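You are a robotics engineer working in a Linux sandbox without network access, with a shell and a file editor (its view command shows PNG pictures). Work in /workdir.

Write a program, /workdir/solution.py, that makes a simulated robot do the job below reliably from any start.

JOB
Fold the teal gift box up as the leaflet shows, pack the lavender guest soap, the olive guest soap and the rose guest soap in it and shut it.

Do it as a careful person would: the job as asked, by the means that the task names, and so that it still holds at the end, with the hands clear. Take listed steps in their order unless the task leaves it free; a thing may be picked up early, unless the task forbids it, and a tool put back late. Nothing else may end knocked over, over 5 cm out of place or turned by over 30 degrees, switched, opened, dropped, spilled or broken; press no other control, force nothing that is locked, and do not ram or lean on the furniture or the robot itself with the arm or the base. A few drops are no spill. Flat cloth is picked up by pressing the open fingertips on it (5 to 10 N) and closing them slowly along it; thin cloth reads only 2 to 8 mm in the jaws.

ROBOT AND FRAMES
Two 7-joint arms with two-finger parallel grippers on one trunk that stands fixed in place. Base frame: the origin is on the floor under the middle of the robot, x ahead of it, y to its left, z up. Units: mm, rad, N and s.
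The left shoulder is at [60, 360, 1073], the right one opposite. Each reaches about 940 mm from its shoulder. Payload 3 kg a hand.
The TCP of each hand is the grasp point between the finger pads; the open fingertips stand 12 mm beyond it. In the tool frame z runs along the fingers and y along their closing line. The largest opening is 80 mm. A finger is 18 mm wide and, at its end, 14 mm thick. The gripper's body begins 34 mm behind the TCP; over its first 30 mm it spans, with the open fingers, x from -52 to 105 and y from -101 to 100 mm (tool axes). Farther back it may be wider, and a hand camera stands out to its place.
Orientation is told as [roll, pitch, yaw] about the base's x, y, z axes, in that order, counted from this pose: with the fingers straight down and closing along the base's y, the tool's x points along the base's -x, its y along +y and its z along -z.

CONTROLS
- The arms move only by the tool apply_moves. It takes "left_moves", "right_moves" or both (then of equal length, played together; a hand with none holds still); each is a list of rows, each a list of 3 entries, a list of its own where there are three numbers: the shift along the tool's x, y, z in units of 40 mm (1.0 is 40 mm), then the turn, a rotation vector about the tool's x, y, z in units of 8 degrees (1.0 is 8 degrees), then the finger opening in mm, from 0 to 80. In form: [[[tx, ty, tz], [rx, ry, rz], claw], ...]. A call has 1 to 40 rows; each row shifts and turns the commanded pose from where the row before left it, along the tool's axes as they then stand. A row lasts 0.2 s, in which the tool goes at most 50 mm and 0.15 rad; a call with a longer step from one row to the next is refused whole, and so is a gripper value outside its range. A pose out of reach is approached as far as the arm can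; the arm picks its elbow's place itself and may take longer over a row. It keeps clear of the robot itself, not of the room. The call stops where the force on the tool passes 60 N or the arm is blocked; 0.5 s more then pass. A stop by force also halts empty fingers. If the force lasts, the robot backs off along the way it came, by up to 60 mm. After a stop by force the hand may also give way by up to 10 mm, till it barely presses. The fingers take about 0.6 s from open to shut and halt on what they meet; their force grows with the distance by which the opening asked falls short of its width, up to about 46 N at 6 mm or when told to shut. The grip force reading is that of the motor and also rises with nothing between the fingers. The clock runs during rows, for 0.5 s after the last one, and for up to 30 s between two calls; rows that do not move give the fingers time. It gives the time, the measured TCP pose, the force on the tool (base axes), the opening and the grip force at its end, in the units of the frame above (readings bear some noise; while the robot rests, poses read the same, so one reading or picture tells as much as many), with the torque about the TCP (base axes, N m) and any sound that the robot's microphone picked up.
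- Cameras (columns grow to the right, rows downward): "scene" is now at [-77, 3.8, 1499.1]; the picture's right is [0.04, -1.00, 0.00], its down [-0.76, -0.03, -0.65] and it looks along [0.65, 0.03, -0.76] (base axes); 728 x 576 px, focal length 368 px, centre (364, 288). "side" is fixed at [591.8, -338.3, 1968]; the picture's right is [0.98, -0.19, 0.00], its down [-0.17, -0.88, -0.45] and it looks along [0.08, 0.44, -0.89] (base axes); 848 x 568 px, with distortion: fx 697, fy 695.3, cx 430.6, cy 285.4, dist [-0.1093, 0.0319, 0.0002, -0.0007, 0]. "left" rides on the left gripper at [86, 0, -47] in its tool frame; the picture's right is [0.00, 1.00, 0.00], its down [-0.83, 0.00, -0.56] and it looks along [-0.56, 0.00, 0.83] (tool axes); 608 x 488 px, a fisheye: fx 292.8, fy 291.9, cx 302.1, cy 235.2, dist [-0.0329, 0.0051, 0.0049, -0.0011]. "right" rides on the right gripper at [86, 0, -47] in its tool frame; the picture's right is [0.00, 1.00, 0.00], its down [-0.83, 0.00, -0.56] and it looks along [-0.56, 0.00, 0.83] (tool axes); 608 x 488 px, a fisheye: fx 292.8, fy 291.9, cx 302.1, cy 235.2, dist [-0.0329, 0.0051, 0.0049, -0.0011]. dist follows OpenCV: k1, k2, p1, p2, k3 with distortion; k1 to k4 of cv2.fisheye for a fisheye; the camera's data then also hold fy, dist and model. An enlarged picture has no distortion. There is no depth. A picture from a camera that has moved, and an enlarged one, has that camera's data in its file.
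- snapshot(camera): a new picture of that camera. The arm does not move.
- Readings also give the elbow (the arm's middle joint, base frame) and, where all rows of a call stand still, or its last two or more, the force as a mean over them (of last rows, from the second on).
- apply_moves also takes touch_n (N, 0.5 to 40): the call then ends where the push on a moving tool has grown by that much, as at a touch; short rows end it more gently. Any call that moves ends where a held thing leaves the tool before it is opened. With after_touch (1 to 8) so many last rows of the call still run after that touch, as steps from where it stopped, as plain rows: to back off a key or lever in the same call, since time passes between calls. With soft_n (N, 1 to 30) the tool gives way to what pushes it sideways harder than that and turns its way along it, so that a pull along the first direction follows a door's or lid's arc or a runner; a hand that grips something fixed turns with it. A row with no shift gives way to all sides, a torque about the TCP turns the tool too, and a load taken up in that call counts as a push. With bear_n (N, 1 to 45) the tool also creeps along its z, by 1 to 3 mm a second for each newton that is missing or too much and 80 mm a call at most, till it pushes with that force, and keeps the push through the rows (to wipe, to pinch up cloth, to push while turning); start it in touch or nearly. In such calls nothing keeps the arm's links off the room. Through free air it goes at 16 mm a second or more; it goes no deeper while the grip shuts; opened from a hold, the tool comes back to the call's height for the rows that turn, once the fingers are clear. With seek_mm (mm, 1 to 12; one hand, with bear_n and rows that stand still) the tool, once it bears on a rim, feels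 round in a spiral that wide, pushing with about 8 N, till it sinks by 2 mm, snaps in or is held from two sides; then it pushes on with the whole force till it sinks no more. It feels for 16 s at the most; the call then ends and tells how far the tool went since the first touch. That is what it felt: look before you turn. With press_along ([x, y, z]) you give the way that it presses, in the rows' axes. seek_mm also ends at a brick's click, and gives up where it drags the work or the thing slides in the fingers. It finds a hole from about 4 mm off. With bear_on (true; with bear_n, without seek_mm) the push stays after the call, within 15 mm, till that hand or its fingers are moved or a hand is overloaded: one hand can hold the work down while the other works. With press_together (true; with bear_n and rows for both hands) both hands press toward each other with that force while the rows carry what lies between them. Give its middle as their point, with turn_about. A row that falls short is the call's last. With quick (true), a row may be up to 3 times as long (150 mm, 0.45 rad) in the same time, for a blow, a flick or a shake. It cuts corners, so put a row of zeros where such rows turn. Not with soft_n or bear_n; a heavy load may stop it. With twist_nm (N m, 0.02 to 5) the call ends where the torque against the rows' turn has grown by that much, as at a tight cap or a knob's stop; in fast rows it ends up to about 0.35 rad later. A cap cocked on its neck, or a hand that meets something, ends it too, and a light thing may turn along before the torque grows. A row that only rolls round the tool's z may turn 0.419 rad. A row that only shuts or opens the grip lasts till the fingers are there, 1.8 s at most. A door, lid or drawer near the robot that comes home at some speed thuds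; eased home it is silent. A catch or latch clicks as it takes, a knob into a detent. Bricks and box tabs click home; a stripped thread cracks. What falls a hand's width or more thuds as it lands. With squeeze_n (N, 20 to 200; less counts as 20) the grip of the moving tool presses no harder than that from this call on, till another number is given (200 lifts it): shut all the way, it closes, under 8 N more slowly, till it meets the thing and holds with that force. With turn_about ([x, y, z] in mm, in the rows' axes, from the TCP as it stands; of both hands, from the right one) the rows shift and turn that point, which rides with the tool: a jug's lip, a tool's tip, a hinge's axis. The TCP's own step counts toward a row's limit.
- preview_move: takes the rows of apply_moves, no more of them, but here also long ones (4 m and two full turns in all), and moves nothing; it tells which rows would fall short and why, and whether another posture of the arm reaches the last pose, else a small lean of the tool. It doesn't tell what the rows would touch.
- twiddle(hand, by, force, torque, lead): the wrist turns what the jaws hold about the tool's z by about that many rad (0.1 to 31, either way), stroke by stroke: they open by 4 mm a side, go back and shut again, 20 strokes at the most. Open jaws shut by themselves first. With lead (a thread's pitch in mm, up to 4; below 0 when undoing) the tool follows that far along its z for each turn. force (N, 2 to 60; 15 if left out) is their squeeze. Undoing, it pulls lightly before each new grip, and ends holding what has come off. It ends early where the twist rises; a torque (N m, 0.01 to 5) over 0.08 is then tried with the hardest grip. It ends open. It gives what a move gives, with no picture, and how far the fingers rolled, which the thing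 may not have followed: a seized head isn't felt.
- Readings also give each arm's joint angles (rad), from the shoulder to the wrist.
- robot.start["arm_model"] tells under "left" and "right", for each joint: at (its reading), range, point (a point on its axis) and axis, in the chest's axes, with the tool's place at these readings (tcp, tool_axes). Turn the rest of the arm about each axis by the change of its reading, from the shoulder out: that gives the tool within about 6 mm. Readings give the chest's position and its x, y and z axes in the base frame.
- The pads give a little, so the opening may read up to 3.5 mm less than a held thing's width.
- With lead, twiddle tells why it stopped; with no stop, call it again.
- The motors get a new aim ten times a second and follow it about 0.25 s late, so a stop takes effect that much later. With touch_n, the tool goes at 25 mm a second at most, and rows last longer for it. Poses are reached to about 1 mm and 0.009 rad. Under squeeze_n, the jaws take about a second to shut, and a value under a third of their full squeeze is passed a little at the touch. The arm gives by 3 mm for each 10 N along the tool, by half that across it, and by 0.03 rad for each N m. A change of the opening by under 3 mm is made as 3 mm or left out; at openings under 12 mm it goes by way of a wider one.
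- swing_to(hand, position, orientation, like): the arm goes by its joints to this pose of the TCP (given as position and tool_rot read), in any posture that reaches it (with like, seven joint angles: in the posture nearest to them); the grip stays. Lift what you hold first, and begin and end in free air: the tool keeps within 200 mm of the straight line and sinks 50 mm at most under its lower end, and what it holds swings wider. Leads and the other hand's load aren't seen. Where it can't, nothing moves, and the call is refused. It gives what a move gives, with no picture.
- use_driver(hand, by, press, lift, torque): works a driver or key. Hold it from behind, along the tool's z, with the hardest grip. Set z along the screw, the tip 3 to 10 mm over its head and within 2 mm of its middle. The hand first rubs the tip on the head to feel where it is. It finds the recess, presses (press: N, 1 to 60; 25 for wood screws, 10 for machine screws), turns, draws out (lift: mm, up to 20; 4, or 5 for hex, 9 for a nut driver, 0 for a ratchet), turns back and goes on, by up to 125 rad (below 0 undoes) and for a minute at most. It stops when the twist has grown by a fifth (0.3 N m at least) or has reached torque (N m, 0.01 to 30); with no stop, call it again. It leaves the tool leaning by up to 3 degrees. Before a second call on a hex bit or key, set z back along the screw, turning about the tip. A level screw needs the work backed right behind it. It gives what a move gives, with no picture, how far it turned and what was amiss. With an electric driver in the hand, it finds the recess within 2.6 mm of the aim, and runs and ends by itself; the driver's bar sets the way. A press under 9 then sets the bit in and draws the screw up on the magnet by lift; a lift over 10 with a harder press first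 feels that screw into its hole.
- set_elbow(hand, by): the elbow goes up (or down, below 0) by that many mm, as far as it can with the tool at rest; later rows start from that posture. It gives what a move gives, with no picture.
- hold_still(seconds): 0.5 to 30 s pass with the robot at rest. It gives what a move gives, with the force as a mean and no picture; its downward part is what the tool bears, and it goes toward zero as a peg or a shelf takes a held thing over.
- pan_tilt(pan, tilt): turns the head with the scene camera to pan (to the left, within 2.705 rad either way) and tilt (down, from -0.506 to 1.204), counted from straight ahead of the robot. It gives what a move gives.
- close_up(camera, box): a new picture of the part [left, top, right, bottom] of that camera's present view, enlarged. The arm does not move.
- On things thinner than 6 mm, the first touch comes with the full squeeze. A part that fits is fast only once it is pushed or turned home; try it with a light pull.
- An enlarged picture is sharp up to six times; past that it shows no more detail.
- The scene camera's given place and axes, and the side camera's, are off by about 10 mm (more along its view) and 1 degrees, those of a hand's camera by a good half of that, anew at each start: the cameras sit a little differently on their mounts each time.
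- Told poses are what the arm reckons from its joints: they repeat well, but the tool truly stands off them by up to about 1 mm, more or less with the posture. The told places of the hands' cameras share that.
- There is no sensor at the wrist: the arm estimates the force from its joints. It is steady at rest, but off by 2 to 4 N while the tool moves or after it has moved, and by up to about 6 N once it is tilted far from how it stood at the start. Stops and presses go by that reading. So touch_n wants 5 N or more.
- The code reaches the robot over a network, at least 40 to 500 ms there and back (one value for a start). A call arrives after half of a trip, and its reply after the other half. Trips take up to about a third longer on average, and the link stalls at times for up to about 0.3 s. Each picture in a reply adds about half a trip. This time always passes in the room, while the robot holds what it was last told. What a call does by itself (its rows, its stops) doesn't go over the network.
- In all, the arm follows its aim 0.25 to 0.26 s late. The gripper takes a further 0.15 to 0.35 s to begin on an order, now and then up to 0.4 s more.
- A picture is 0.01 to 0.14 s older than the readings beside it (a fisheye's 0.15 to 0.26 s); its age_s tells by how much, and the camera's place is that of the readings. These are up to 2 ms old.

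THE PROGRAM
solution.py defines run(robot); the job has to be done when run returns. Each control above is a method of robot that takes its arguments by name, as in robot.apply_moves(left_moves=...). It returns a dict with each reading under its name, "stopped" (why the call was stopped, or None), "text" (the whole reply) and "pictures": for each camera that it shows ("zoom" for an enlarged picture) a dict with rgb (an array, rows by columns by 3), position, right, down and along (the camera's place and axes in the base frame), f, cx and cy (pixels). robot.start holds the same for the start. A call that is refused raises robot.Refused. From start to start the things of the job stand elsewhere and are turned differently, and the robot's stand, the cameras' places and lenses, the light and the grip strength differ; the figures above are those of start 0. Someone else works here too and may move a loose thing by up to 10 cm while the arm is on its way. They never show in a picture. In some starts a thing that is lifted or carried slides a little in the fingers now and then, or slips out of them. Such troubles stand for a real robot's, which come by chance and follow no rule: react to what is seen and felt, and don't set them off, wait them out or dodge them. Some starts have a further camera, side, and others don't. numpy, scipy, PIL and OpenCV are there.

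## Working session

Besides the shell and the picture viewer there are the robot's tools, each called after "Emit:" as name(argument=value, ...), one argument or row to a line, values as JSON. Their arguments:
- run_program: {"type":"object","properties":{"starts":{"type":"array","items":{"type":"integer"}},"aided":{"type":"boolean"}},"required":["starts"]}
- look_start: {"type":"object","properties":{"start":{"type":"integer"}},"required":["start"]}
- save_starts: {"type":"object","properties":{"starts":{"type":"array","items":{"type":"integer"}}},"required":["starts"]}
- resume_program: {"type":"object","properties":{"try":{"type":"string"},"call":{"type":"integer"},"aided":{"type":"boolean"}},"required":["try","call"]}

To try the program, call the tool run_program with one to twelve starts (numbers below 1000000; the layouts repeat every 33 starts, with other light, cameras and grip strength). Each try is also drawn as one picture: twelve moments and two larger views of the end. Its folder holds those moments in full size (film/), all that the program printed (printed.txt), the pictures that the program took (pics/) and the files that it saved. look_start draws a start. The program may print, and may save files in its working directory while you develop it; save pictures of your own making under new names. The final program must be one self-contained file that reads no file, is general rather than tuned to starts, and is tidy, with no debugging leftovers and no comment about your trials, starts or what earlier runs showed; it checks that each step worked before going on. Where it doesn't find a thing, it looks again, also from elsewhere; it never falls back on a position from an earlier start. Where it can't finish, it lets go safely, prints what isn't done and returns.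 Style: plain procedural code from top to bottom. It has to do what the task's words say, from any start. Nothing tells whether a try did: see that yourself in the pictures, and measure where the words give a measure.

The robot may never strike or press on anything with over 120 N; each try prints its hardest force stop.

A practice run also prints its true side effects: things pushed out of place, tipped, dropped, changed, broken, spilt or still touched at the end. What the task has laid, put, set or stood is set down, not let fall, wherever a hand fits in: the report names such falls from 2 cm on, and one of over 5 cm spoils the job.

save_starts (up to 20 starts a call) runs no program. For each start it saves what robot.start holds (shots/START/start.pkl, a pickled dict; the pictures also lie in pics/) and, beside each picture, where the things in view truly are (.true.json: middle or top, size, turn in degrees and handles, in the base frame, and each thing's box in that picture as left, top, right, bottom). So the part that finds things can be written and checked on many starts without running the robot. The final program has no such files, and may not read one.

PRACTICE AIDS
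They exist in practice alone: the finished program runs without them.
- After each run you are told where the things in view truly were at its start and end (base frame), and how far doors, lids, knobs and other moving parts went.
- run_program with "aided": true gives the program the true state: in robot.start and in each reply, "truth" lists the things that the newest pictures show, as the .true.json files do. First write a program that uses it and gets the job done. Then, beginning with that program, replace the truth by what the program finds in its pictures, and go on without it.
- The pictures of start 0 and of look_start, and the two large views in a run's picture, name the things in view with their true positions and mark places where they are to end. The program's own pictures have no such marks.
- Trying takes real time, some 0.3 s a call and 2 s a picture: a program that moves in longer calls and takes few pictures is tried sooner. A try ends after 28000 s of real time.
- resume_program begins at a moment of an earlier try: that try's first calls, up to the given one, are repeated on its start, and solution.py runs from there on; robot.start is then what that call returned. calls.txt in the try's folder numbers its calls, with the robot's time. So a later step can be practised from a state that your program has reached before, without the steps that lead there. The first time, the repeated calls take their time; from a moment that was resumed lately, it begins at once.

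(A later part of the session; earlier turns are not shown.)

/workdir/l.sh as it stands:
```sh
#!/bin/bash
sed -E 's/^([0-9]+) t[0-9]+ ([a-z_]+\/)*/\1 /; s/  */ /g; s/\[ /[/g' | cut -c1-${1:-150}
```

```bash
cd /workdir; awk '/## done 14/{f=1} f' runs/046_start47/log.txt | ./l.sh 150 | head -36; echo; awk '/## done 18/{f=1} f' runs/046_start0/log.txt | ./l.sh 150 | head -34
```

```text
## done 14 bring_tray 347 t818
348 close_up
## soap lavender scene none
349 close_up
## soap lavender scene none
350 close_up
## soap lavender scene none
351 close_up
## soap lavender scene [564. -360. 761.] 36 err [2. 0.1 -0.1] 1.0
352 close_up
## soap rose scene [700. -313. 761.] 36 err [2.2 -0.2 -0.1] -0.4
353 close_up
## soap olive scene none
354 close_up
## soap olive scene none
355 close_up
## soap olive scene [632. -337. 761.] 36 err [2.3 -1.2 -0.1] 0.5
356 close_up
## soap lavender scene [564. -360. 761.] 36 err [2. 0. -0.1] 1.1
357 travel R [-153.1 -305. 294.1] F [-3 3 0] g80.0
358 swing swing right [0.1 -0. -0. 2.4 0. 0.8 -0.4]
359 travel R [-17.6 -341.5 108.3] F [0 1 0] g80.0
360 snapshot
## soap lavender right [564. -360. 761.] 36 err [1.8 0.2 -0.4] 0.5
361 travel R [-17.6 -342.2 87.7] F [0 1 1] g80.0
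362 take_soap R [-18.2 -341.5 62.5] F [0 3 1] g80.0
363 take_soap R [-18.1 -341.4 17.8] F [2 1 1] g80.0
364 grip R [-18.1 -341.7 17.9] F [0 1 1] g59.1
365 lay_soap R [-18.6 -341.9 47.6] F [-1 3 0] g59.1 lave=(562,-361,791,-68,0)
366 rise R [-18.5 -341.8 72.2] F [0 1 -1] g59.1 lave=(562,-361,815,-68,0)
367 travel R [43. 4.9 67.5] F [0 0 -1] g59.1 lave=(652,-21,810,-68,0)
368 travel R [44.4 3.5 68.7] F [0 1 -1] g59.1 lave=(653,-22,812,-94,1)
369 lay_soap R [44.6 3.5 11.6] F [-1 0 2] g59.1 lave=(653,-22,755,-95,1)
370 grip R [44.5 3.8 11.4] F [-1 1 3] g65.4 RBE=83 BW=30 box=(609,-22,742,-5,0)
371 rise R [44.5 2.7 83.6] F [-1 1 -1] g65.5 box=(609,-23,814,-5,0) lave=(653,-24,826,-95,0)
372 rise R [43. 3. 218.1] F [-1 2 -1] g65.5 box=(609,-22,949,-5,0) lave=(652,-24,961,-95,0)

## done 18 check_soaps 592 t1335
593 travel R [-172.5 -252.8 282.6] F [-1 0 0] g50.2
594 swing swing right [-0.1 0.5 0.7 2. 0.4 0.6 -1.5]
595 travel R [-0.3 -64.3 54.5] F [0 -2 0] g50.2
596 touch_down R [0.2 -65. 49. ] F [0 -2 1] g50.2 touch
597 bear R [1.5 -64.5 48.8] F [0 0 15] g50.2 lave=(613,150,756,-80,0)
598 travel L [-98.9 321.3 251.5] F [0 1 1] g0.0 oliv=(571,142,756,101,0)
599 swing swing left [-1.8 0.7 1.5 2.5 -0.1 0.7 -0. ]
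600 travel L [-0.4 231.4 49.2] F [2 2 0] g0.0
601 tuck_flap L [0.6 89.8 108.4] F [2 4 0] g39.7 BW=88 LID=5
602 tuck_flap L [0.3 34.8 58.5] F [1 4 0] g79.7 LBE=90 BW=90 LID=62
603 tuck_flap R [0.2 -68.5 51.1] F [0 -2 1] g50.2
604 tuck_flap R [-0.5 -63.7 95.8] F [-1 -1 1] g50.2
605 tuck_flap L [0.8 28.6 43.4] F [3 7 7] g80.0 R [0.7 -55.6 56.7] F [0 -7 2] g50.2 BW=86 LID=80 FL=110 box=(571,131,744,9,0) lave=(614,143,756,-80,0)
606 tuck_flap R [-0.5 -113.4 86.4] F [0 -1 0] g50.2 FL=93 box=(571,129,744,9,0) lave=(614,141,756,-80,0) oliv=(571,133,756,101,0) rose=(531,125,756,10
607 rise R [-0.5 -113.5 193. ] F [0 -2 0] g50.2
608 swing swing right [0.5 -0.3 0. 2.5 -0. 1. 0.5]
609 travel R [-286.6 -375.3 354.9] F [0 0 0] g50.2 box=(572,127,744,9,0) lave=(615,139,756,-80,0) rose=(532,123,756,100,0)
610 tuck_flap L [-0.4 25. 33.6] F [2 2 1] g79.7 touch LID=87 FL=91
611 tuck_flap L [-0.5 44.1 72.9] F [3 1 -1] g79.7 LBE=88 BW=73 LID=58 FL=63 box=(574,111,744,9,0) lave=(617,123,756,-80,0) oliv=(575,116,756,100,0) ro
612 rise L [-0.8 44.5 109.7] F [2 2 -2] g79.7 BW=56 LID=53 box=(577,81,744,9,0) lave=(621,93,756,-81,0) oliv=(578,85,756,100,0) rose=(538,77,756,100,0
613 travel L [0.5 -35. 81.8] F [1 3 3] g59.5 BW=45 LID=71 box=(555,12,744,9,0) lave=(599,25,756,-80,0) oliv=(557,17,756,101,0) rose=(516,8,756,100,0)
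614 shut_lid L [0.2 -34.9 53.9] F [2 3 6] g59.5 LBE=119 RBE=119 BW=8 LID=108 LW=114 RW=114 FL=66 box=(558,-2,744,9,0) lave=(603,5,756,-81,0) oliv=(559
615 wait
616 rise L [-0.3 -34.9 118.8] F [0 3 -4] g59.5 LBE=87 RBE=89 BW=30 LID=68 LW=100 RW=100 FL=63 lave=(602,3,756,-81,0) rose=(518,-9,756,101,0)
617 wait
618 /look/box_is_seen/box_is_seen/park/swing swing left [-1.9 1. 2. 2.6 -0.9 1.2 0.8] LID=62
619 travel L [-162.9 374.5 306. ] F [1 2 -2] g59.5
620 close_up
## look 0.03/0.13 tip-0 620 t1415 [570. 135. 9.] err [11.7 138. 0.2 -0.1] BW=90/30 LID=90/62 FL=90/63
621 close_up
## look 0.04/0.22 tip-0 621 t1415 [570. 135. 9.] err [11.7 138. 0.2 -0.1] LS=90/89 RS=90/89 LFE=90/90 RFE=90/90 LBE=90/87 RBE=90/89 FW=90/89 WT=90/90 
622 snapshot
623 travel R [-230. -362.4 304.7] F [0 -1 0] g80.0
```

```bash
cd /workdir && for s in 3 17; do awk '/## done 18/{f=1} f' runs/046_start$s/log.txt | ./l.sh 130 | grep -v -E 'swing|travel' | head -16 | sed -E 's/(lave|oliv|rose)=.*//'; done;  awk '/## done 14/{f=1} f' runs/046_start47/log.txt | ./l.sh 150 | sed -n '37,42p'; for s in 47 3 0 17; do grep -E "lay_soap/grip" -B1 runs/046_start$s/log.txt | ./l.sh 110 | grep -v '^--'; grep -E "## look.*BW" runs/046_start$s/log.txt | head -5 | cut -c1-120; done
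```

```text
## done 18 check_soaps 415 t994
419 touch_down R [0.1 -66. 47.4] F [-3 -1 3] g50.3 touch
420 bear R [0.1 -65.7 47.1] F [-6 -1 16] g50.4
424 tuck_flap L [0.5 89.3 109.2] F [0 1 1] g40.1 RBE=89 BW=88 LID=5 FL=66
425 tuck_flap L [-0. 34.7 57.4] F [0 3 0] g79.6 LBE=90 BW=90 LID=63
426 tuck_flap R [0.6 -68.9 52.8] F [-4 1 0] g50.3
427 tuck_flap R [-0.5 -64.2 95.2] F [-2 0 4] g50.3
428 tuck_flap L [2.2 29.8 46.3] F [-2 9 12] g80.0 R [-0.2 -54.3 56.8] F [-4 -5 1] g50.3 LID=73 FL=114 box=(561,-70,750,-4,0) 
429 tuck_flap R [0.2 -113.9 86.9] F [-4 1 1] g50.3 BW=88 LID=78 FL=96 box=(559,-73,750,-5,0) 
430 rise R [0.5 -113.9 176.2] F [-5 1 -1] g50.3
433 tuck_flap L [0.5 24.5 33.8] F [-3 3 10] g79.6 LID=87 FL=91
434 tuck_flap L [0. 43.3 69.6] F [0 0 -1] g79.8
435 rise L [0.4 43.4 110.2] F [1 0 -2] g79.8
437 shut_lid L [-0.3 -34.4 52. ] F [-1 -3 3] g59.9 LID=92 RW=99 FL=87
438 wait
439 rise L [-0.2 -34.2 119.9] F [-1 1 -2] g59.8
## done 18 check_soaps 449 t896
453 touch_down R [0.3 -66.1 48. ] F [0 0 0] g50.3 touch
454 bear R [0.4 -65.8 47.6] F [-2 -3 14] g50.3 BW=30
458 tuck_flap L [0.2 89.6 109.9] F [2 1 2] g39.6 RBE=89 BW=88 LID=5
459 tuck_flap L [-0.8 34.8 57.9] F [0 0 3] g79.9 LBE=90 BW=90 LID=62
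460 tuck_flap R [0.1 -69. 51.3] F [-1 0 -1] g50.3
461 tuck_flap R [-0.1 -64.3 95. ] F [1 0 0] g50.3
462 tuck_flap L [1.5 32.1 44.3] F [1 10 10] g79.9 R [0.5 -54.5 56.4] F [1 -4 -2] g50.3 LID=74 FL=110
463 tuck_flap R [0.2 -112.7 86.8] F [1 0 -1] g50.3 LID=76 FL=98 box=(511,130,736,12,0) 
464 rise R [0.5 -113.9 187.2] F [0 1 -1] g50.3
467 tuck_flap L [0.5 25.7 34.4] F [0 0 0] g79.9 touch BW=87 LID=87 FL=91 box=(512,127,736,12,0) 
468 tuck_flap L [0.3 45.5 74.4] F [0 0 1] g79.9
469 rise L [0.3 45.7 109.4] F [2 -2 1] g79.9
471 shut_lid L [-0.4 -35.8 52.9] F [0 -1 4] g59.9 LID=92 FL=88
472 wait
473 rise L [-0.8 -35.5 118.9] F [0 0 1] g59.9
373 /look/box_is_seen/box_is_seen/park/swing swing right [0.4 -0.3 0. 2.4 0. 1. 0.4] box=(424,-182,1033,0,0) lave=(467,-179,1046,-90,0)
374 travel R [-242.4 -279.3 357.3] F [0 0 -3] g65.5 box=(304,-285,1087,0,4) lave=(346,-282,1101,-90,4)
375 close_up
## look 0.00/0.00 tip-0 375 t859 [609. -21. -5.] err [305.5 263.3 -345.1 -4.6] BW=42/30 LW=93/101
376 close_up
## look 0.00/0.00 tip-0 376 t859 [609. -21. -5.] err [305.5 263.3 -345.1 -4.6] LS=90/89 RS=90/89 LFE=90/90 RFE=90/90 LBE=90/86 RBE=90/83 FW=90/89 WT=9
369 lay_soap R [44.6 3.5 11.6] F [-1 0 2] g59.1 lave=(653,-22,755,-95,1)
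370 grip R [44.5 3.8 11.4] F [-1 1 3] g65.4 RBE=83 BW=30 box=(609,-22,742,-5,0)
## look 0.75/0.76 tip-0 248 t577 [609. -22.  -4.] err [ 0.6 -0.2 -0.1  1.1] BW=42/41
## look 0.00/0.00 tip-0 375 t859 [609. -21.  -5.] err [ 305.5  263.3 -345.1   -4.6] BW=42/30 LW=93/101
## look 0.00/0.00 tip-0 376 t859 [609. -21.  -5.] err [ 305.5  263.3 -345.1   -4.6] LS=90/89 RS=90/89 LFE=90/90 RFE=90/9
## look 0.00/0.00 tip-0 396 t906 [609. -21.  -5.] err [569.5 238.3 702.9  70.4] LS=90/89 RS=90/89 LFE=90/90 RFE=90/90 LB
## look 0.00/0.00 tip-0 397 t906 [609. -21.  -5.] err [569.5 238.3 702.9  70.4] LS=90/89 RS=90/89 LFE=90/90 RFE=90/90 LB
360 lay_soap R [44.1 4.7 11.5] F [-5 0 6] g59.3 RBE=87 lave=(604,-58,762,86,0)
361 grip R [44.2 4.8 11.5] F [-4 2 0] g66.3 RBE=81 BW=24
382 lay_soap R [0.1 4.2 14.5] F [-4 2 1] g59.1 touch oliv=(560,-58,763,85,3)
383 grip R [0.1 4.2 14.4] F [-4 3 0] g66.1 BW=26 box=(560,-64,750,-5,0) lave=(604,-61,762,86,0) oliv=(560,-61,
404 lay_soap R [-44.2 3.8 10.6] F [-3 0 2] g59.3 rose=(517,-58,762,85,0)
405 grip R [-44.3 3.9 10.6] F [-3 0 1] g66.3 LBE=82 box=(559,-66,750,-4,0) lave=(604,-63,762,86,0) oliv=(560,-
## look 0.87/0.88 tip-0 237 t594 [529. -50.  -9.] err [-0.3 -0.2 -0.4  0.7] BW=42/41
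## look 0.94/0.93 tip-0 366 t912 [561. -62.  -4.] err [ 0.5 -1.9 -0.4  0.6] RBE=90/81 BW=24/24
## look 0.97/0.97 tip-0 388 t954 [561. -65.  -5.] err [ 0.7 -1.4 -0.4  0.2] RBE=90/81 BW=24/26
## look 0.98/0.97 tip-0 410 t994 [560. -68.  -4.] err [ 1.3 -2.  -0.4 -0.3] LBE=90/82 RBE=90/82 BW=24/26
## look 0.90/0.73 tip-0 443 t1080 [560. -72.  -5.] err [ 0.3  2.2 -0.4  0.4] BW=90/87 LID=90/93 FL=65/87
540 lay_soap R [37.8 4.5 21.5] F [0 -1 4] g59.2 lave=(615,151,763,-80,28)
541 grip R [38. 4.5 21.5] F [0 -1 0] g66.2 lave=(616,152,756,-79,0)
561 lay_soap R [-4. 4.3 12.2] F [1 -1 0] g59.2 oliv=(574,144,758,101,4)
562 grip R [-4.2 4.2 12. ] F [0 0 -1] g66.2 box=(579,137,744,11,0) lave=(616,150,756,-78,0) oliv=(574,142,756,
582 lay_soap L [-47.2 3.9 10.6] F [3 2 -1] g59.2 rose=(531,133,756,101,0)
583 grip L [-47.1 4. 10.4] F [3 2 0] g65.3 LBE=83 BW=28
## look 0.83/0.83 tip-0 423 t958 [580. 140.  12.] err [0.5 0.3 0.2 0.5] BW=42/41
## look 0.90/0.91 tip-0 546 t1252 [578. 141.  11.] err [-0.9  1.6  0.2  1.1] BW=42/41
## look 0.90/0.86 tip-0 567 t1291 [579. 138.  11.] err [-0.4  1.1  0.2  0.3] BW=42/41
## look 0.94/0.49 tip-0 588 t1335 [570. 135.   9.] err [ 0.7 -1.   0.2 -0.1] BW=31/33
## look 0.03/0.13 tip-0 620 t1415 [570. 135.   9.] err [ 11.7 138.    0.2  -0.1] BW=90/30 LID=90/62 FL=90/63
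392 lay_soap R [44.1 3.8 11. ] F [0 0 0] g59.6 RBE=85 lave=(553,152,748,-79,0)
393 grip R [44. 3.9 9.8] F [0 0 0] g66.6 RBE=81 BW=24
415 lay_soap R [0.1 3.9 9.9] F [1 0 -1] g59.6 oliv=(510,141,748,-79,0)
416 grip R [0. 3.8 9.9] F [1 0 0] g66.6 box=(510,135,736,12,0) lave=(553,149,748,-78,0) oliv=(510,138,748,-78,
439 lay_soap R [-43.8 6.2 12.6] F [-2 0 8] g59.6 rose=(467,131,748,-78,0)
440 grip R [-43.8 6.2 12.5] F [1 0 0] g66.6 LBE=83 RBE=83
## look 0.96/0.97 tip-0 272 t577 [511. 141.  11.] err [ 2.1  0.8 -0.3  0.4] BW=40/40
## look 0.88/0.88 tip-0 398 t831 [512. 138.  11.] err [ 2.4 -0.3 -0.3  0.2] BW=28/28
## look 0.92/0.91 tip-0 421 t863 [512. 134.  12.] err [ 2.5 -0.9 -0.3  0.2] BW=28/28
## look 0.92/0.91 tip-0 445 t896 [513. 134.  12.] err [ 2.8 -0.8 -0.3  0. ] BW=28/29
## look 0.88/0.89 tip-0 477 t967 [513. 130.  12.] err [ 1.   3.3 -0.3  0. ] BW=90/87 LID=90/92 FL=70/87
```

```bash
cd /workdir && awk '/## done 6/{f=1} /## done 7/{f=0} f' runs/046_start0/log.txt | ./l.sh 130 | grep -v -E 'swing|travel|close_up|rise|touch_down' | head -72
```

```text
## done 6 fold_ears 213 t492
218 bear L [-7.7 99.7 4.6] F [-1 -4 26] g80.0 box=(547,240,744,-89,0)
222 come_down R [52.5 -183.6 -3.3] F [-1 0 -1] g0.0
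223 come_down R [52.6 -183.6 2.4] F [0 1 1] g0.0
224 bear R [53.3 -165.1 1.9] F [0 1 0] g0.0 RFE=83 WT=-2 IW=-2 box=(549,241,744,-89,0)
225 lift_edge R [53.4 -193.6 30.8] F [0 0 0] g0.0 RFE=68
228 come_down R [53.7 -184.4 -3.8] F [1 1 -1] g0.0
229 come_down R [52.9 -183.9 1.6] F [0 1 -1] g0.0
230 bear R [52.5 -152.6 1.9] F [1 0 1] g0.0 RFE=97
231 lift_edge R [53.2 -194.3 30.3] F [1 0 -1] g0.0 RFE=68
234 come_down R [53.1 -182.8 -2.6] F [0 1 1] g0.0
235 come_down R [52.8 -183.6 1.5] F [1 1 0] g0.0
236 bear R [52.8 -153.4 1.8] F [0 -2 1] g0.0 RFE=97
237 lift_edge R [53. -193.2 30. ] F [1 1 0] g0.0 RFE=68
238 roll_front R [65.6 -206.3 5.1] F [0 0 0] g35.8
239 roll_front R [66.1 -150.8 48.1] F [0 -2 0] g35.8
240 roll_front R [64.8 -46.1 45.7] F [-1 1 1] g36.2 RFE=130
241 roll_front R [63. -42. 42.1] F [-3 1 20] g36.2 RS=92 RFE=147 box=(546,239,744,-89,0)
242 roll_front R [69. -50.2 33.5] F [1 0 0] g35.8 RS=73 RFE=138 box=(548,239,744,-89,0)
243 roll_front R [66. -45. 29.9] F [-1 0 1] g35.8 RFE=146
244 roll_front R [65.9 -48.6 17.4] F [0 1 2] g27.2 RFE=148
247 roll_front R [66.3 -49.4 12. ] F [0 0 1] g26.9
248 roll_front R [65.2 -58. 16.5] F [1 1 1] g0.0
249 roll_front R [67.1 -58.2 14.8] F [1 0 0] g0.0
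253 bear L [-40.5 -56.1 45.8] F [0 2 26] g0.0 LS=92 LFE=63 box=(580,222,744,-76,0)
254 roll_front R [66.7 -57.3 13.5] F [0 1 0] g0.0
255 grip R [66.3 -57.8 13.5] F [1 1 0] g0.0
256 grip R [66. -57.9 13.6] F [0 0 0] g30.1
## look 0.12/0.95 265 t602 [577. 224. -76.] err [-0.6 0.1 0.2 0.3] LFE=75/63 RFE=75/85 FW=0/0 WT=0/-1 IW=0/-2
## PRINT roll_front: the tabs did not click home
## look 0.96/0.96 266 t602 [577. 224. -76.] err [-1. -0. 0.2 0.3] LFE=75/63 RFE=75/85
271 bear L [-7.4 99.6 4.6] F [-3 -1 24] g80.0
275 come_down R [53.4 -183. -3.9] F [1 1 0] g0.0
276 come_down R [52.6 -183.3 2.3] F [1 0 0] g0.0
277 bear R [52.6 -155.5 2.8] F [0 0 1] g0.0 RFE=97
278 lift_edge R [53.1 -194. 30.1] F [0 1 0] g0.0 RFE=85
281 come_down R [51.9 -185. -2.6] F [2 0 1] g0.0
282 come_down R [53. -183.4 2.2] F [1 0 0] g0.0
283 bear R [53. -155.5 1.9] F [0 0 0] g0.0 RFE=97
284 lift_edge R [53.8 -194.1 30.3] F [1 1 0] g0.0 RFE=85
287 come_down R [52.5 -182.9 -3.7] F [0 1 0] g0.0
288 come_down R [52.8 -184. 1.3] F [0 2 0] g0.0
289 bear R [53. -155.3 1.9] F [1 -1 1] g0.0 RFE=98
290 lift_edge R [53.3 -194.1 30.2] F [1 1 -1] g0.0 RFE=85
291 roll_front R [65.7 -206.2 5.2] F [0 1 0] g35.8
292 roll_front R [66.4 -151.7 47.5] F [1 0 1] g35.8
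293 roll_front R [65.9 -45.6 46.6] F [1 0 1] g35.8 RS=77 RFE=132
294 roll_front R [65.5 -45.4 29.7] F [1 -1 0] g35.8 RFE=148 box=(578,222,744,-76,0)
295 roll_front R [66.2 -48.8 16. ] F [0 1 1] g26.9 RS=74 RFE=150
298 roll_front R [66.3 -48.8 12.7] F [1 0 0] g26.9 RS=80 RFE=88 box=(598,193,744,-68,0)
299 roll_front R [65.8 -57.7 16.3] F [0 1 -1] g0.0
300 roll_front R [66.6 -58.5 15.6] F [0 -1 0] g0.0
304 bear L [-41.6 -56.2 47.3] F [-4 2 29] g0.0 LS=82 LFE=59 box=(600,188,744,-66,0)
305 roll_front R [66.2 -57.7 13.2] F [1 0 -1] g0.0
306 grip R [66. -58.1 12.9] F [1 0 0] g0.0
307 grip R [66.1 -58.4 13.3] F [1 0 -1] g30.1
## look 0.94/0.94 316 t708 [602. 188. -65.] err [-0.7 0.8 0.2 0.5] LFE=75/58 RFE=75/87 FW=0/1 WT=0/-1 IW=5/-1
## PRINT roll_front: the tabs did not click home
## look 0.94/0.94 317 t708 [602. 188. -65.] err [-0.8 0.7 0.2 0.5] LFE=75/58 RFE=75/87
322 bear L [-6.5 100. 4.6] F [-1 -1 25] g80.0 box=(605,187,744,-65,0)
326 come_down R [53.3 -183.9 -3.8] F [2 0 0] g0.0
327 come_down R [53.2 -183.4 3.1] F [0 1 0] g0.0
328 bear R [53.5 -171. 1.8] F [3 -10 4] g0.0 box=(608,189,744,-64,0)
329 lift_edge R [53.1 -141.4 51.2] F [2 -6 5] g0.0 WT=49 IW=15
330 lift_edge R [53.3 -190.6 31.3] F [0 0 1] g0.0 WT=21 IW=2 box=(607,187,744,-64,0)
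331 roll_front R [65. -206.2 4.9] F [2 0 0] g35.8
332 roll_front R [66.1 -150.9 50. ] F [2 -4 3] g35.5 FW=2 WT=61 IW=14
333 roll_front R [66.4 -59. 56.8] F [0 -2 5] g35.8 touch LS=78 RFE=90 FW=61 WT=88 IW=7
334 roll_front R [66.2 -51.1 56.1] F [2 -3 4] g35.8 touch LS=84 RS=83 RFE=99 FW=68 WT=91
335 roll_front R [65.7 -48.8 59.8] F [5 -12 30] g35.8 RS=81 RFE=96 FW=70 WT=89 IW=2
336 roll_front R [65.4 -41. 52.1] F [4 -7 43] g37.1 LS=91 RS=90 RFE=110 FW=74 WT=95 IW=11 box=(609,189,744,-63,0)
337 roll_front R [68.1 -51.4 50. ] F [2 1 5] g36.2 STOP:nd): the force on the tool passed its limit at 64 N (the readings are from
```

```bash
cd /workdir && wc -l src/*.py && cat src/p1_base.py src/p2_vision.py
```

```text
    35 src/d1.py
     1 src/m1.py
     2 src/m2.py
   321 src/p1_base.py
   181 src/p2_vision.py
   151 src/p3_table.py
   112 src/p4_look.py
   219 src/p5_walls.py
   119 src/p6_lid.py
   225 src/p7_soaps.py
    56 src/p8_run.py
    68 src/tail.py
  1490 total
"""Folds the teal gift box as its leaflet shows, packs the three guest soaps in it and shuts it.

Lengths are in mm and angles in degrees. The box's frame has its origin under the middle of the
box's floor, with x along the long side, y toward the lid and z up.
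"""
from functools import partial
from itertools import product
from types import SimpleNamespace

import cv2
import numpy as np
from scipy.optimize import least_squares
from scipy.spatial.transform import Rotation

HANDS = ("left", "right")
SHOULDER = {"left": np.array([60.0, 360.0]), "right": np.array([60.0, -360.0])}
PARK = {"left": (350.0, 480.0, 1060.0), "right": (345.0, -280.0, 1110.0)}
PARKED_ELBOW = {"left": 55, "right": 0}
ELBOW_OUT = {"left": 42, "right": 18}  # leaves room between the wrists where both hands work on the box
UP = np.array([0.0, 0.0, 1.0])
TIP = (0.0, 0.0, 12.0)  # between the fingertips, in the tool's frame
FINGER_HALF_WIDTH = 8.7
FINGER_THICKNESS = 13.0

S = SimpleNamespace()  # the robot, its last readings and what is known of the things


class Stuck(Exception):
    """A step cannot go on."""


# ---------------------------------------------------------------- geometry

def cos(angle):
    return np.cos(np.radians(angle))


def sin(angle):
    return np.sin(np.radians(angle))


def toward(heading):
    return np.stack([cos(heading), sin(heading), np.zeros_like(heading)], -1)


def heading_of(vector):
    return np.degrees(np.arctan2(vector[..., 1], vector[..., 0]))


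def wrap(angle, period=360):
    return (angle + period / 2) % period - period / 2


def length(vector):
    return np.linalg.norm(vector, axis=-1)


def frame(place=(0, 0, 0), turn=(0, 0, 0)):
    matrix = np.eye(4)
    matrix[:3, :3] = Rotation.from_rotvec(np.radians(turn)).as_matrix()
    matrix[:3, 3] = place
    return matrix


def turned_about(point, turn):
    return frame(point, turn) @ frame(-np.asarray(point))


def turn_of(matrix):
    return np.degrees(Rotation.from_matrix(matrix[:3, :3]).as_rotvec())


def carried(matrix, points):
    return np.asarray(points) @ matrix[:3, :3].T + matrix[:3, 3]


# ---------------------------------------------------------------- the box

CARD = 3.0
BACK_CREASE = np.array([0.0, 61.7, 1.5])
LID_CREASE = np.array([0.0, 61.7, 49.5])  # with the back wall up
FRONT = -58.0  # y of the middle of the finished front wall
RIM = 51.0
BACK_BEND = 42.5  # the angle that the back wall springs back to from square
KEPT_BEND = 0.58  # the part of a deep bend that stays when the card springs back
BALANCE = np.array([0.0, 46.0, 0.0])  # the flat blank's centre of mass
SIDES = {"left": -1, "right": 1}


def make_panels():
    """Each panel's parent, a point of its crease, the way it points and its outline, all as laid flat."""
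    def whole(half):
        return half + [(-x, y) for x, y in reversed(half)]

    panels = {
        "floor": (None, (0, 0), (0, 1), whole([(96.5, -61.6), (96.5, 61.7)])),
        "front wall": ("floor", (0, -61.6), (0, -1), whole([(96.5, -109.6), (96.5, -61.6)])),
        "wall top": ("front wall", (0, -109.6), (0, -1), whole([(93.8, -116.4), (93.8, -109.6)])),
        "inner wall": ("wall top", (0, -116.4), (0, -1),
                       whole([(35, -162.2), (38, -165), (68, -165), (71, -162.2), (91, -162.2), (93.8, -116.4)])),
        "back wall": ("floor", (0, 61.7), (0, 1), whole([(96.5, 61.7), (96.5, 109.7)])),
        "lid": ("back wall", (0, 109.7), (0, 1), whole([(92, 109.7), (92, 222.7)])),
        "flap": ("lid", (0, 222.7), (0, 1), whole([(87, 222.7), (75, 262.7)])),
    }
    for side, s in SIDES.items():
        for part, parent, crease, out, outline in (
                ("side", "floor", (96.5, 0), (1, 0), [(96.5, -58.2), (144.4, -58.2), (144.4, 58.2), (96.5, 58.2)]),
                ("front ear", f"{side} side", (120, -58.2), (0, -1),
                 [(99.5, -58.2), (99.5, -117.8), (132.6, -117.8), (142.5, -98), (142.5, -58.2)]),
                ("back ear", f"{side} side", (120, 58.2), (0, 1),
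                 [(142.5, 58.2), (142.5, 94), (132.6, 114), (99.5, 114), (99.5, 58.2)]),
                ("wing", "lid", (92, 180), (1, 0),
                 [(92, 115), (103, 119), (118, 135), (129, 154), (132, 165), (132, 200.5), (92, 216.5)])):
            panels[f"{side} {part}"] = (parent, (s * crease[0], crease[1]), (s * out[0], out[1]),
                                        [(s * x, y) for x, y in outline[::s]])
    return panels


PANELS = make_panels()


def ground_frame():
    """The box's frame as it would be with the floor on the table."""
    return frame((S.box["x"], S.box["y"], S.box["z"]), (0, 0, S.box["yaw"]))


def tray_frame():
    """The frame of the box's floor. Tipped by 0 the box stands on its floor, and by 1 it rests on its back wall."""
    return ground_frame() @ turned_about(BACK_CREASE, (-S.box["tipped"] * S.box["back wall"], 0, 0))


def box_faces():
    """Both faces of each panel in the base frame, anticlockwise as seen from outside."""
    placed = {None: tray_frame()}
    faces = []
    for name, (parent, crease, out, outline) in PANELS.items():
        placed[name] = placed[parent] @ turned_about((*crease, CARD / 2), S.box[name] * np.cross((*out, 0), UP))
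        under = np.pad(np.array(outline, float), ((0, 0), (0, 1)))
        faces += [carried(placed[name], under + CARD * UP), carried(placed[name], under[::-1])]
    return faces


# ---------------------------------------------------------------- moving

def tool(hand):
    matrix = frame(S.read[hand + "_position"])
    matrix[:3, :3] = Rotation.from_euler("xyz", S.read[hand + "_tool_rot"]).as_matrix() * [-1, 1, -1]
    return matrix


def where(hand, corner=TIP):
    """Where a corner of the hand is, in the box's frame."""
    return carried(np.linalg.inv(ground_frame()) @ tool(hand), corner)


def attitude(heading, lean=(0, 0)):
    """Tool axes with the fingers down, the camera toward the heading and the wrist leant toward x and y."""
    z = -np.array([*np.tan(np.radians(lean)), 1.0])
    z /= length(z)
    y = np.cross(z, toward(heading))
    y /= length(y)
    return np.column_stack([np.cross(y, z), y, z])


def spot(point, axes, opening, corner=TIP, within=None):
    """A waypoint that puts a corner of the hand on a point of the box's frame, or of the frame given."""
    matrix = frame(np.asarray(point) - axes @ corner)
    matrix[:3, :3] = axes
    return (ground_frame() if within is None else within) @ matrix, opening


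def shifted(hand, shift=(0, 0, 0), opening=None):
    """A waypoint at a shift, along the box's axes, from where the hand is aimed."""
    return frame(ground_frame()[:3, :3] @ shift) @ S.aim[hand], S.opening[hand] if opening is None else opening


def play(paths, **options):
    """Runs one row for each waypoint of each hand's path, and tells whether the hands got to the end."""
    moves = {}
    for hand, path in paths.items():
        rows = moves[hand + "_moves"] = []
        for pose, opening in path:
            step = np.linalg.inv(S.aim[hand]) @ pose
            rows.append([(step[:3, 3] / 40).tolist(), (turn_of(step) / 8).tolist(), float(opening)])
            S.aim[hand], S.opening[hand] = pose, opening
    S.read = S.robot.apply_moves(**moves, **options)
    S.clicks += str(S.read.get("heard", "")).count("click")
    arrived = not S.read["stopped"]
    for hand in paths:
        force = length(S.read[hand + "_ft_force"])
        miss = np.linalg.inv(tool(hand)) @ S.aim[hand]
        arrived = arrived and length(miss[:3, 3]) < 5 + 0.35 * force and length(turn_of(miss)) < 5
        # Under a load the tool stands off its aim, and the next rows count from the aim.
        if not arrived or force < 5 or "bear_n" in options:
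            S.aim[hand] = tool(hand)
    return arrived


def move(hand, *waypoints, step=35, **options):
    """Goes straight from waypoint to waypoint, and tells whether the hand got to the end."""
    path, last = [], S.aim[hand]
    for pose, opening in waypoints:
        leg = np.linalg.inv(last) @ pose
        shift, turn = leg[:3, 3], turn_of(leg)
        rows = int(max(length(shift) / step, length(turn) / 8)) + 1
        path += [(last @ frame(shift * k / rows, turn * k / rows), opening) for k in range(1, rows + 1)]
        last = pose
    return all(play({hand: path[k:k + 40]}, **options) for k in range(0, len(path), 40))


def go(hand, *waypoints, **options):
    if not move(hand, *waypoints, **options):
        raise Stuck(f"the {hand} hand did not get where it was sent ({S.read['stopped'] or 'it fell short'})")


def grip(hand, opening, **options):
    """Opens or shuts the fingers and gives the opening that they came to."""
    move(hand, shifted(hand, opening=opening), **options)
    return S.read[hand + "_gripper_width"]


def touch_down(hand, depth, step=1.5):
    if move(hand, shifted(hand, -depth * UP), step=step, touch_n=6) or not S.read["stopped"]:
        raise Stuck(f"the {hand} hand felt nothing under it")


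def bear(hand, force, along=-UP, **options):
    """Presses along a direction of the box's frame."""
    along = tool(hand)[:3, :3].T @ ground_frame()[:3, :3] @ along
    play({hand: [shifted(hand)] * 6}, bear_n=force, press_along=along.tolist(), **options)


def wait(seconds):
    S.read = S.robot.hold_still(seconds=seconds)


def rise(hand, height):
    """Lifts the fingertips to a height over the table, first easing off what they press on."""
    if length(S.read[hand + "_ft_force"]) > 8:
        move(hand, shifted(hand, 20 * UP), step=8)
        S.aim[hand] = tool(hand)
    if where(hand)[2] < height - 5:
        move(hand, shifted(hand, (height - where(hand)[2]) * UP), step=20)


def wrist_turn(hand, pose):
    """How far the wrist is turned from the middle of its range."""
    return wrap(heading_of(pose[:3, 0]) - heading_of(SHOULDER[hand] - pose[:2, 3]) - 45 * SIDES[hand])


def clear_height():
    return max(100, np.vstack(box_faces())[:, 2].max() - S.box["z"] + 50)


def posture(hand, pose, swivel):
    """Joint angles, in rad, that put the tool at a pose with the elbow swung outward by an angle."""
    model, side = S.arm_model[hand], SIDES[hand]

    def misses(angles):
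        link, joints = frame(S.read["chest position"]), []
        for point, axis, turn in zip(model["point"], np.array(model["axis"]), np.degrees(angles - model["at"])):
            joints.append(carried(link, point))
            link = link @ turned_about(point, turn * axis)
        elbow, wrist = joints[3] - joints[0], joints[4] - joints[0]
        out = np.cross(wrist, UP)
        swung = np.degrees(np.arctan2(side * elbow @ out, elbow @ np.cross(out, wrist) / length(wrist)))
        askew = link[:3, :3] @ np.transpose(model["tool_axes"]) - pose[:3, :3]
        return [*(carried(link, model["tcp"]) - pose[:3, 3]), *(100 * askew.ravel()), swung - swivel]

    bearing = side * heading_of(pose[:2, 3] - SHOULDER[hand])
    guess = [bearing - 1.6 * swivel, 45, 1.5 * swivel, 120, -1.5 * swivel, 55, -side * wrist_turn(hand, pose) - 45]
    angles = least_squares(misses, np.radians(guess), max_nfev=40).x
    if swivel and angles[1] < 0:  # the shoulder's three joints give the same posture in two ways
        angles[:3] = angles[:3] * [1, -1, 1] + [np.pi, 0, np.pi]
    middle = np.mean(model["range"], 1)
    return middle + wrap(angles - middle, 2 * np.pi)


def swing(hand, pose, swivel=0):
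    """Goes through free air by the joints, and tells whether the robot found a way."""
    orientation = Rotation.from_matrix(pose[:3, :3] * [-1, 1, -1]).as_euler("xyz")
    try:
        S.read = S.robot.swing_to(hand=hand, position=pose[:3, 3].tolist(), orientation=orientation.tolist(),
                                  like=posture(hand, pose, swivel).tolist())
    except S.robot.Refused:
        return False
    S.aim[hand] = tool(hand)
    return True


def is_parked(hand):
    return length(tool(hand)[:3, 3] - PARK[hand]) < 10


def travel(hand, waypoint, height=None, elbow_out=True):
    """Goes up, across and down to a waypoint, with the wrist turning the way that its joint allows."""
    height, (end, opening) = height or clear_height(), waypoint
    over = frame(max(0, S.box["z"] + height - carried(end, TIP)[2]) * UP) @ end
    way = over[:3, 3] - PARK[hand]
    if is_parked(hand) and length(way) > 10:
        move(hand, (frame(0.4 * way) @ S.aim[hand], opening), step=45)
        swing(hand, frame(-0.08 * way) @ over, ELBOW_OUT[hand] * elbow_out)
    rise(hand, height)
    start = S.aim[hand]
    turn = wrist_turn(hand, end) - wrist_turn(hand, start)
    turn += wrap(heading_of(end[:3, 0]) - heading_of(start[:3, 0]) - turn)
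    halfway = frame((over[:3, 3] - start[:3, 3]) / 2) @ turned_about(start[:3, 3], turn / 2 * UP) @ start
    go(hand, *[(pose, opening) for pose in ([halfway] if abs(turn) > 120 else []) + [over, end]])


def park(*hands):
    """Takes the arms out of the scene camera's view of the work."""
    hands = [hand for hand in hands if not is_parked(hand)]
    for hand in hands:
        rise(hand, clear_height() + 20)
    for hand in hands:
        pose, opening = spot(PARK[hand], attitude(180), S.opening[hand], (0, 0, 0), np.eye(4))
        swing(hand, frame(0.4 * (tool(hand)[:3, 3] - PARK[hand])) @ pose, PARKED_ELBOW[hand])
        travel(hand, (pose, opening))


# ---------------------------------------------------------------- seeing

def make_view(camera, picture):
    pose = frame(picture["position"])
    pose[:3, :3] = np.column_stack([picture["right"], picture["down"], picture["along"]])
    rgb = cv2.GaussianBlur(picture["rgb"].astype(np.float32), (0, 0), 0.8)
    return SimpleNamespace(camera=camera, pose=pose, rgb=rgb, fisheye=picture.get("dist"),
                           focal=np.array([picture["f"], picture.get("fy", picture["f"])]),
                           centre=np.array([picture["cx"], picture["cy"]]) - 0.5)


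def snapshot(camera):
    return make_view(camera, S.robot.snapshot(camera=camera)["pictures"][camera])


def close_up(points, margin):
    """An enlarged view from the scene camera round these points."""
    pixels = project(S.scene, points)
    margin = margin / scale(S.scene, points).mean()
    size = S.scene.rgb.shape[1::-1]
    box = np.clip([pixels.min(0) - margin, pixels.max(0) + margin], 0, size).astype(int)
    return make_view("scene", S.robot.close_up(camera="scene", box=box.ravel().tolist())["pictures"]["zoom"])


def camera_pose(view):
    mount = S.mount[view.camera]
    return view.pose @ frame(mount[:3], mount[3:])


def project(view, points):
    local = carried(np.linalg.inv(camera_pose(view)), points)
    across, depth = local[..., :2], local[..., 2:]
    if view.fisheye is None:
        return view.centre + view.focal * across / np.maximum(depth, 1)
    radius = length(across)[..., None] + 1e-9
    angle = np.arctan2(radius, depth)
    return view.centre + view.focal * across / radius * angle * np.polyval([*view.fisheye[::-1], 1], angle ** 2)


def seen_at(view, pixel, z):
    """The point at this height that a pixel shows."""
    across = (pixel - view.centre) / view.focal
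    if view.fisheye is not None:
        angles = np.linspace(0, 1.5, 100)
        angle = np.interp(length(across), angles * np.polyval([*view.fisheye[::-1], 1], angles ** 2), angles)
        across = across * np.tan(angle) / (length(across) + 1e-9)
    eye = camera_pose(view)
    ray = eye[:3, :3] @ [*across, 1]
    return eye[:3, 3] + ray * (eye[2, 3] - z) / max(-ray[2], 0.05)


def scale(view, points):
    """The mm that a pixel spans at these points."""
    return length(points - view.pose[:3, 3]) / view.focal[0]


def sample(image, pixels, outside=np.nan):
    pixels = pixels.astype(np.float32)
    return cv2.remap(image, pixels[..., 0], pixels[..., 1], cv2.INTER_LINEAR, borderValue=(outside,) * 3)


def tealness(rgb):
    """Above zero where the colour is the box's."""
    return rgb @ np.array([-1.42, 0.5, 0.5], np.float32)


def silhouette(view, faces):
    mask = np.zeros(view.rgb.shape[:2], np.uint8)
    for face in faces:
        cv2.fillPoly(mask, [np.round(project(view, face) * 8).astype(np.int32)], 1, shift=3)
    return mask


def match_outline(view, field, shape, reach):
    """Pairs points on a shape's outline with the nearest places where the field falls through zero.

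    Gives a function that tells how far each pair is apart, and the share of the outline that was found.
    """
    faces = shape()
    corners = np.vstack(faces)
    blends, first = [], 0
    for face in faces:
        if np.cross(face, np.roll(face, -1, 0)).sum(0) @ (view.pose[:3, 3] - face[0]) > 0:
            for k in range(len(face)):
                a, b = first + k, first + (k + 1) % len(face)
                count = int(length(corners[a] - corners[b]) / 4)
                blends += [(a, b, (j + 0.5) / count) for j in range(count)]
        first += len(face)
    a, b, part = (np.array(column) for column in zip(*blends))
    points = corners[a] + (corners[b] - corners[a]) * part[:, None]
    pixels, size = project(view, points), scale(view, points)
    along = project(view, points + (corners[b] - corners[a]) / 100) - pixels
    outward = along[:, ::-1] * [-1, 1] / length(along)[:, None]

    def across(image, offsets):
        return sample(image, pixels[:, None] + (outward / size[:, None])[:, None] * offsets[:, None])

    on_outline = across(silhouette(view, faces).astype(np.float32), np.array([2.5, 6.0])).max(1) < 0.5
    offsets = np.linspace(-reach, reach, 41)
    profile = across(field, offsets)
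    falls = (profile[:, :-1] > 0) & (profile[:, 1:] <= 0)
    found = np.flatnonzero(on_outline & falls.any(1))
    if len(found) == 0:
        return lambda: np.zeros(0), 0.0
    nearest = np.where(falls, abs(offsets[:-1]), np.inf).argmin(1)[found]
    # The edge itself lies at the middle of the field's fall.
    nearby = np.linspace(-4, 4, 17) * size[found, None] + offsets[nearest, None]
    profile = sample(field, pixels[found, None] + (outward / size[:, None])[found, None] * nearby[..., None], 0)
    fall = np.maximum(-np.diff(profile), 1e-3) ** 2
    seen = (fall * (nearby[:, 1:] + nearby[:, :-1]) / 2).sum(1) / fall.sum(1)

    def misses():
        now = np.vstack(shape())
        moved = project(view, now[a] + (now[b] - now[a]) * part[:, None]) - pixels
        return ((moved * outward).sum(1) * size)[found] - seen

    return misses, len(found) / max(1, on_outline.sum())


def adjust(unknowns, measures, tolerance):
    """Changes the unknowns, each (holder, key, spread), till the measures are least, heeding no outliers."""
    guess = np.array([holder[key] for holder, key, _ in unknowns], float)
    stiffness = np.array([spread ** -2.0 for _, _, spread in unknowns])

    def misses(values):
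        for (holder, key, _), value in zip(unknowns, values):
            holder[key] = value
        return np.concatenate([measure() for measure in measures])

    values = guess
    miss = misses(values)
    slopes = np.array([(misses(values + nudge) - miss) / 0.05 for nudge in 0.05 * np.eye(len(guess))])
    for _ in range(4):
        weighted = slopes / (1 + (miss / tolerance) ** 2)
        values = values - np.linalg.solve(weighted @ slopes.T + np.diag(stiffness),
                                          weighted @ miss + stiffness * (values - guess))
        miss = misses(values)


def fit(view, field, shape, unknowns, reach):
    """Fits a shape to a view, and gives the share of its outline that then agrees with the picture."""
    for width in np.geomspace(reach, 3, 7):
        adjust(unknowns, [match_outline(view, field, shape, width)[0]], width / 3)
    return match_outline(view, field, shape, 2.5)[1]


def place_unknowns(thing):
    return [(thing, "x", 50), (thing, "y", 50), (thing, "yaw", 20)]


def overlap(view, faces, patch):
    mask = silhouette(view, faces) > 0
    return (mask & patch).sum() / max(1, (mask | patch).sum())


def search_box(view, know_height):
    """Lays the box, as it is folded now, on the teal patch of a view that is most like it."""
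    teal = cv2.morphologyEx((tealness(view.rgb) > 0).astype(np.uint8), cv2.MORPH_CLOSE, np.ones((3, 3)))
    _, labels, stats, centres = cv2.connectedComponentsWithStats(teal)
    before, eye = dict(S.box), view.pose[2, 3]
    best = (0, before)
    for label in 1 + np.argsort(-stats[1:, cv2.CC_STAT_AREA])[:3]:
        if length(seen_at(view, centres[label], before["z"])[:2]) > 1200:
            continue
        for yaw in range(-180, 180, 8):
            S.box.update(zip("xy", seen_at(view, centres[label], before["z"])), z=before["z"], yaw=yaw)
            for _ in range(3):
                drawn = cv2.moments(silhouette(view, box_faces()), True)
                if drawn["m00"] == 0:
                    break
                middle = seen_at(view, np.array([drawn["m10"], drawn["m01"]]) / drawn["m00"], S.box["z"])
                if not know_height:
                    too_large = np.sqrt(drawn["m00"] / stats[label, cv2.CC_STAT_AREA])
                    S.box["z"] = eye - np.clip((eye - S.box["z"]) * too_large, 450, 1100)
                for key, change in zip("xy", seen_at(view, centres[label], S.box["z"]) - middle):
                    S.box[key] += change
            best = max(best, (overlap(view, box_faces(), labels == label), dict(S.box)), key=lambda trial: trial[0])
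    S.box.update(best[1] if best[0] > 0.7 else before)
    return best[0] > 0.7
```

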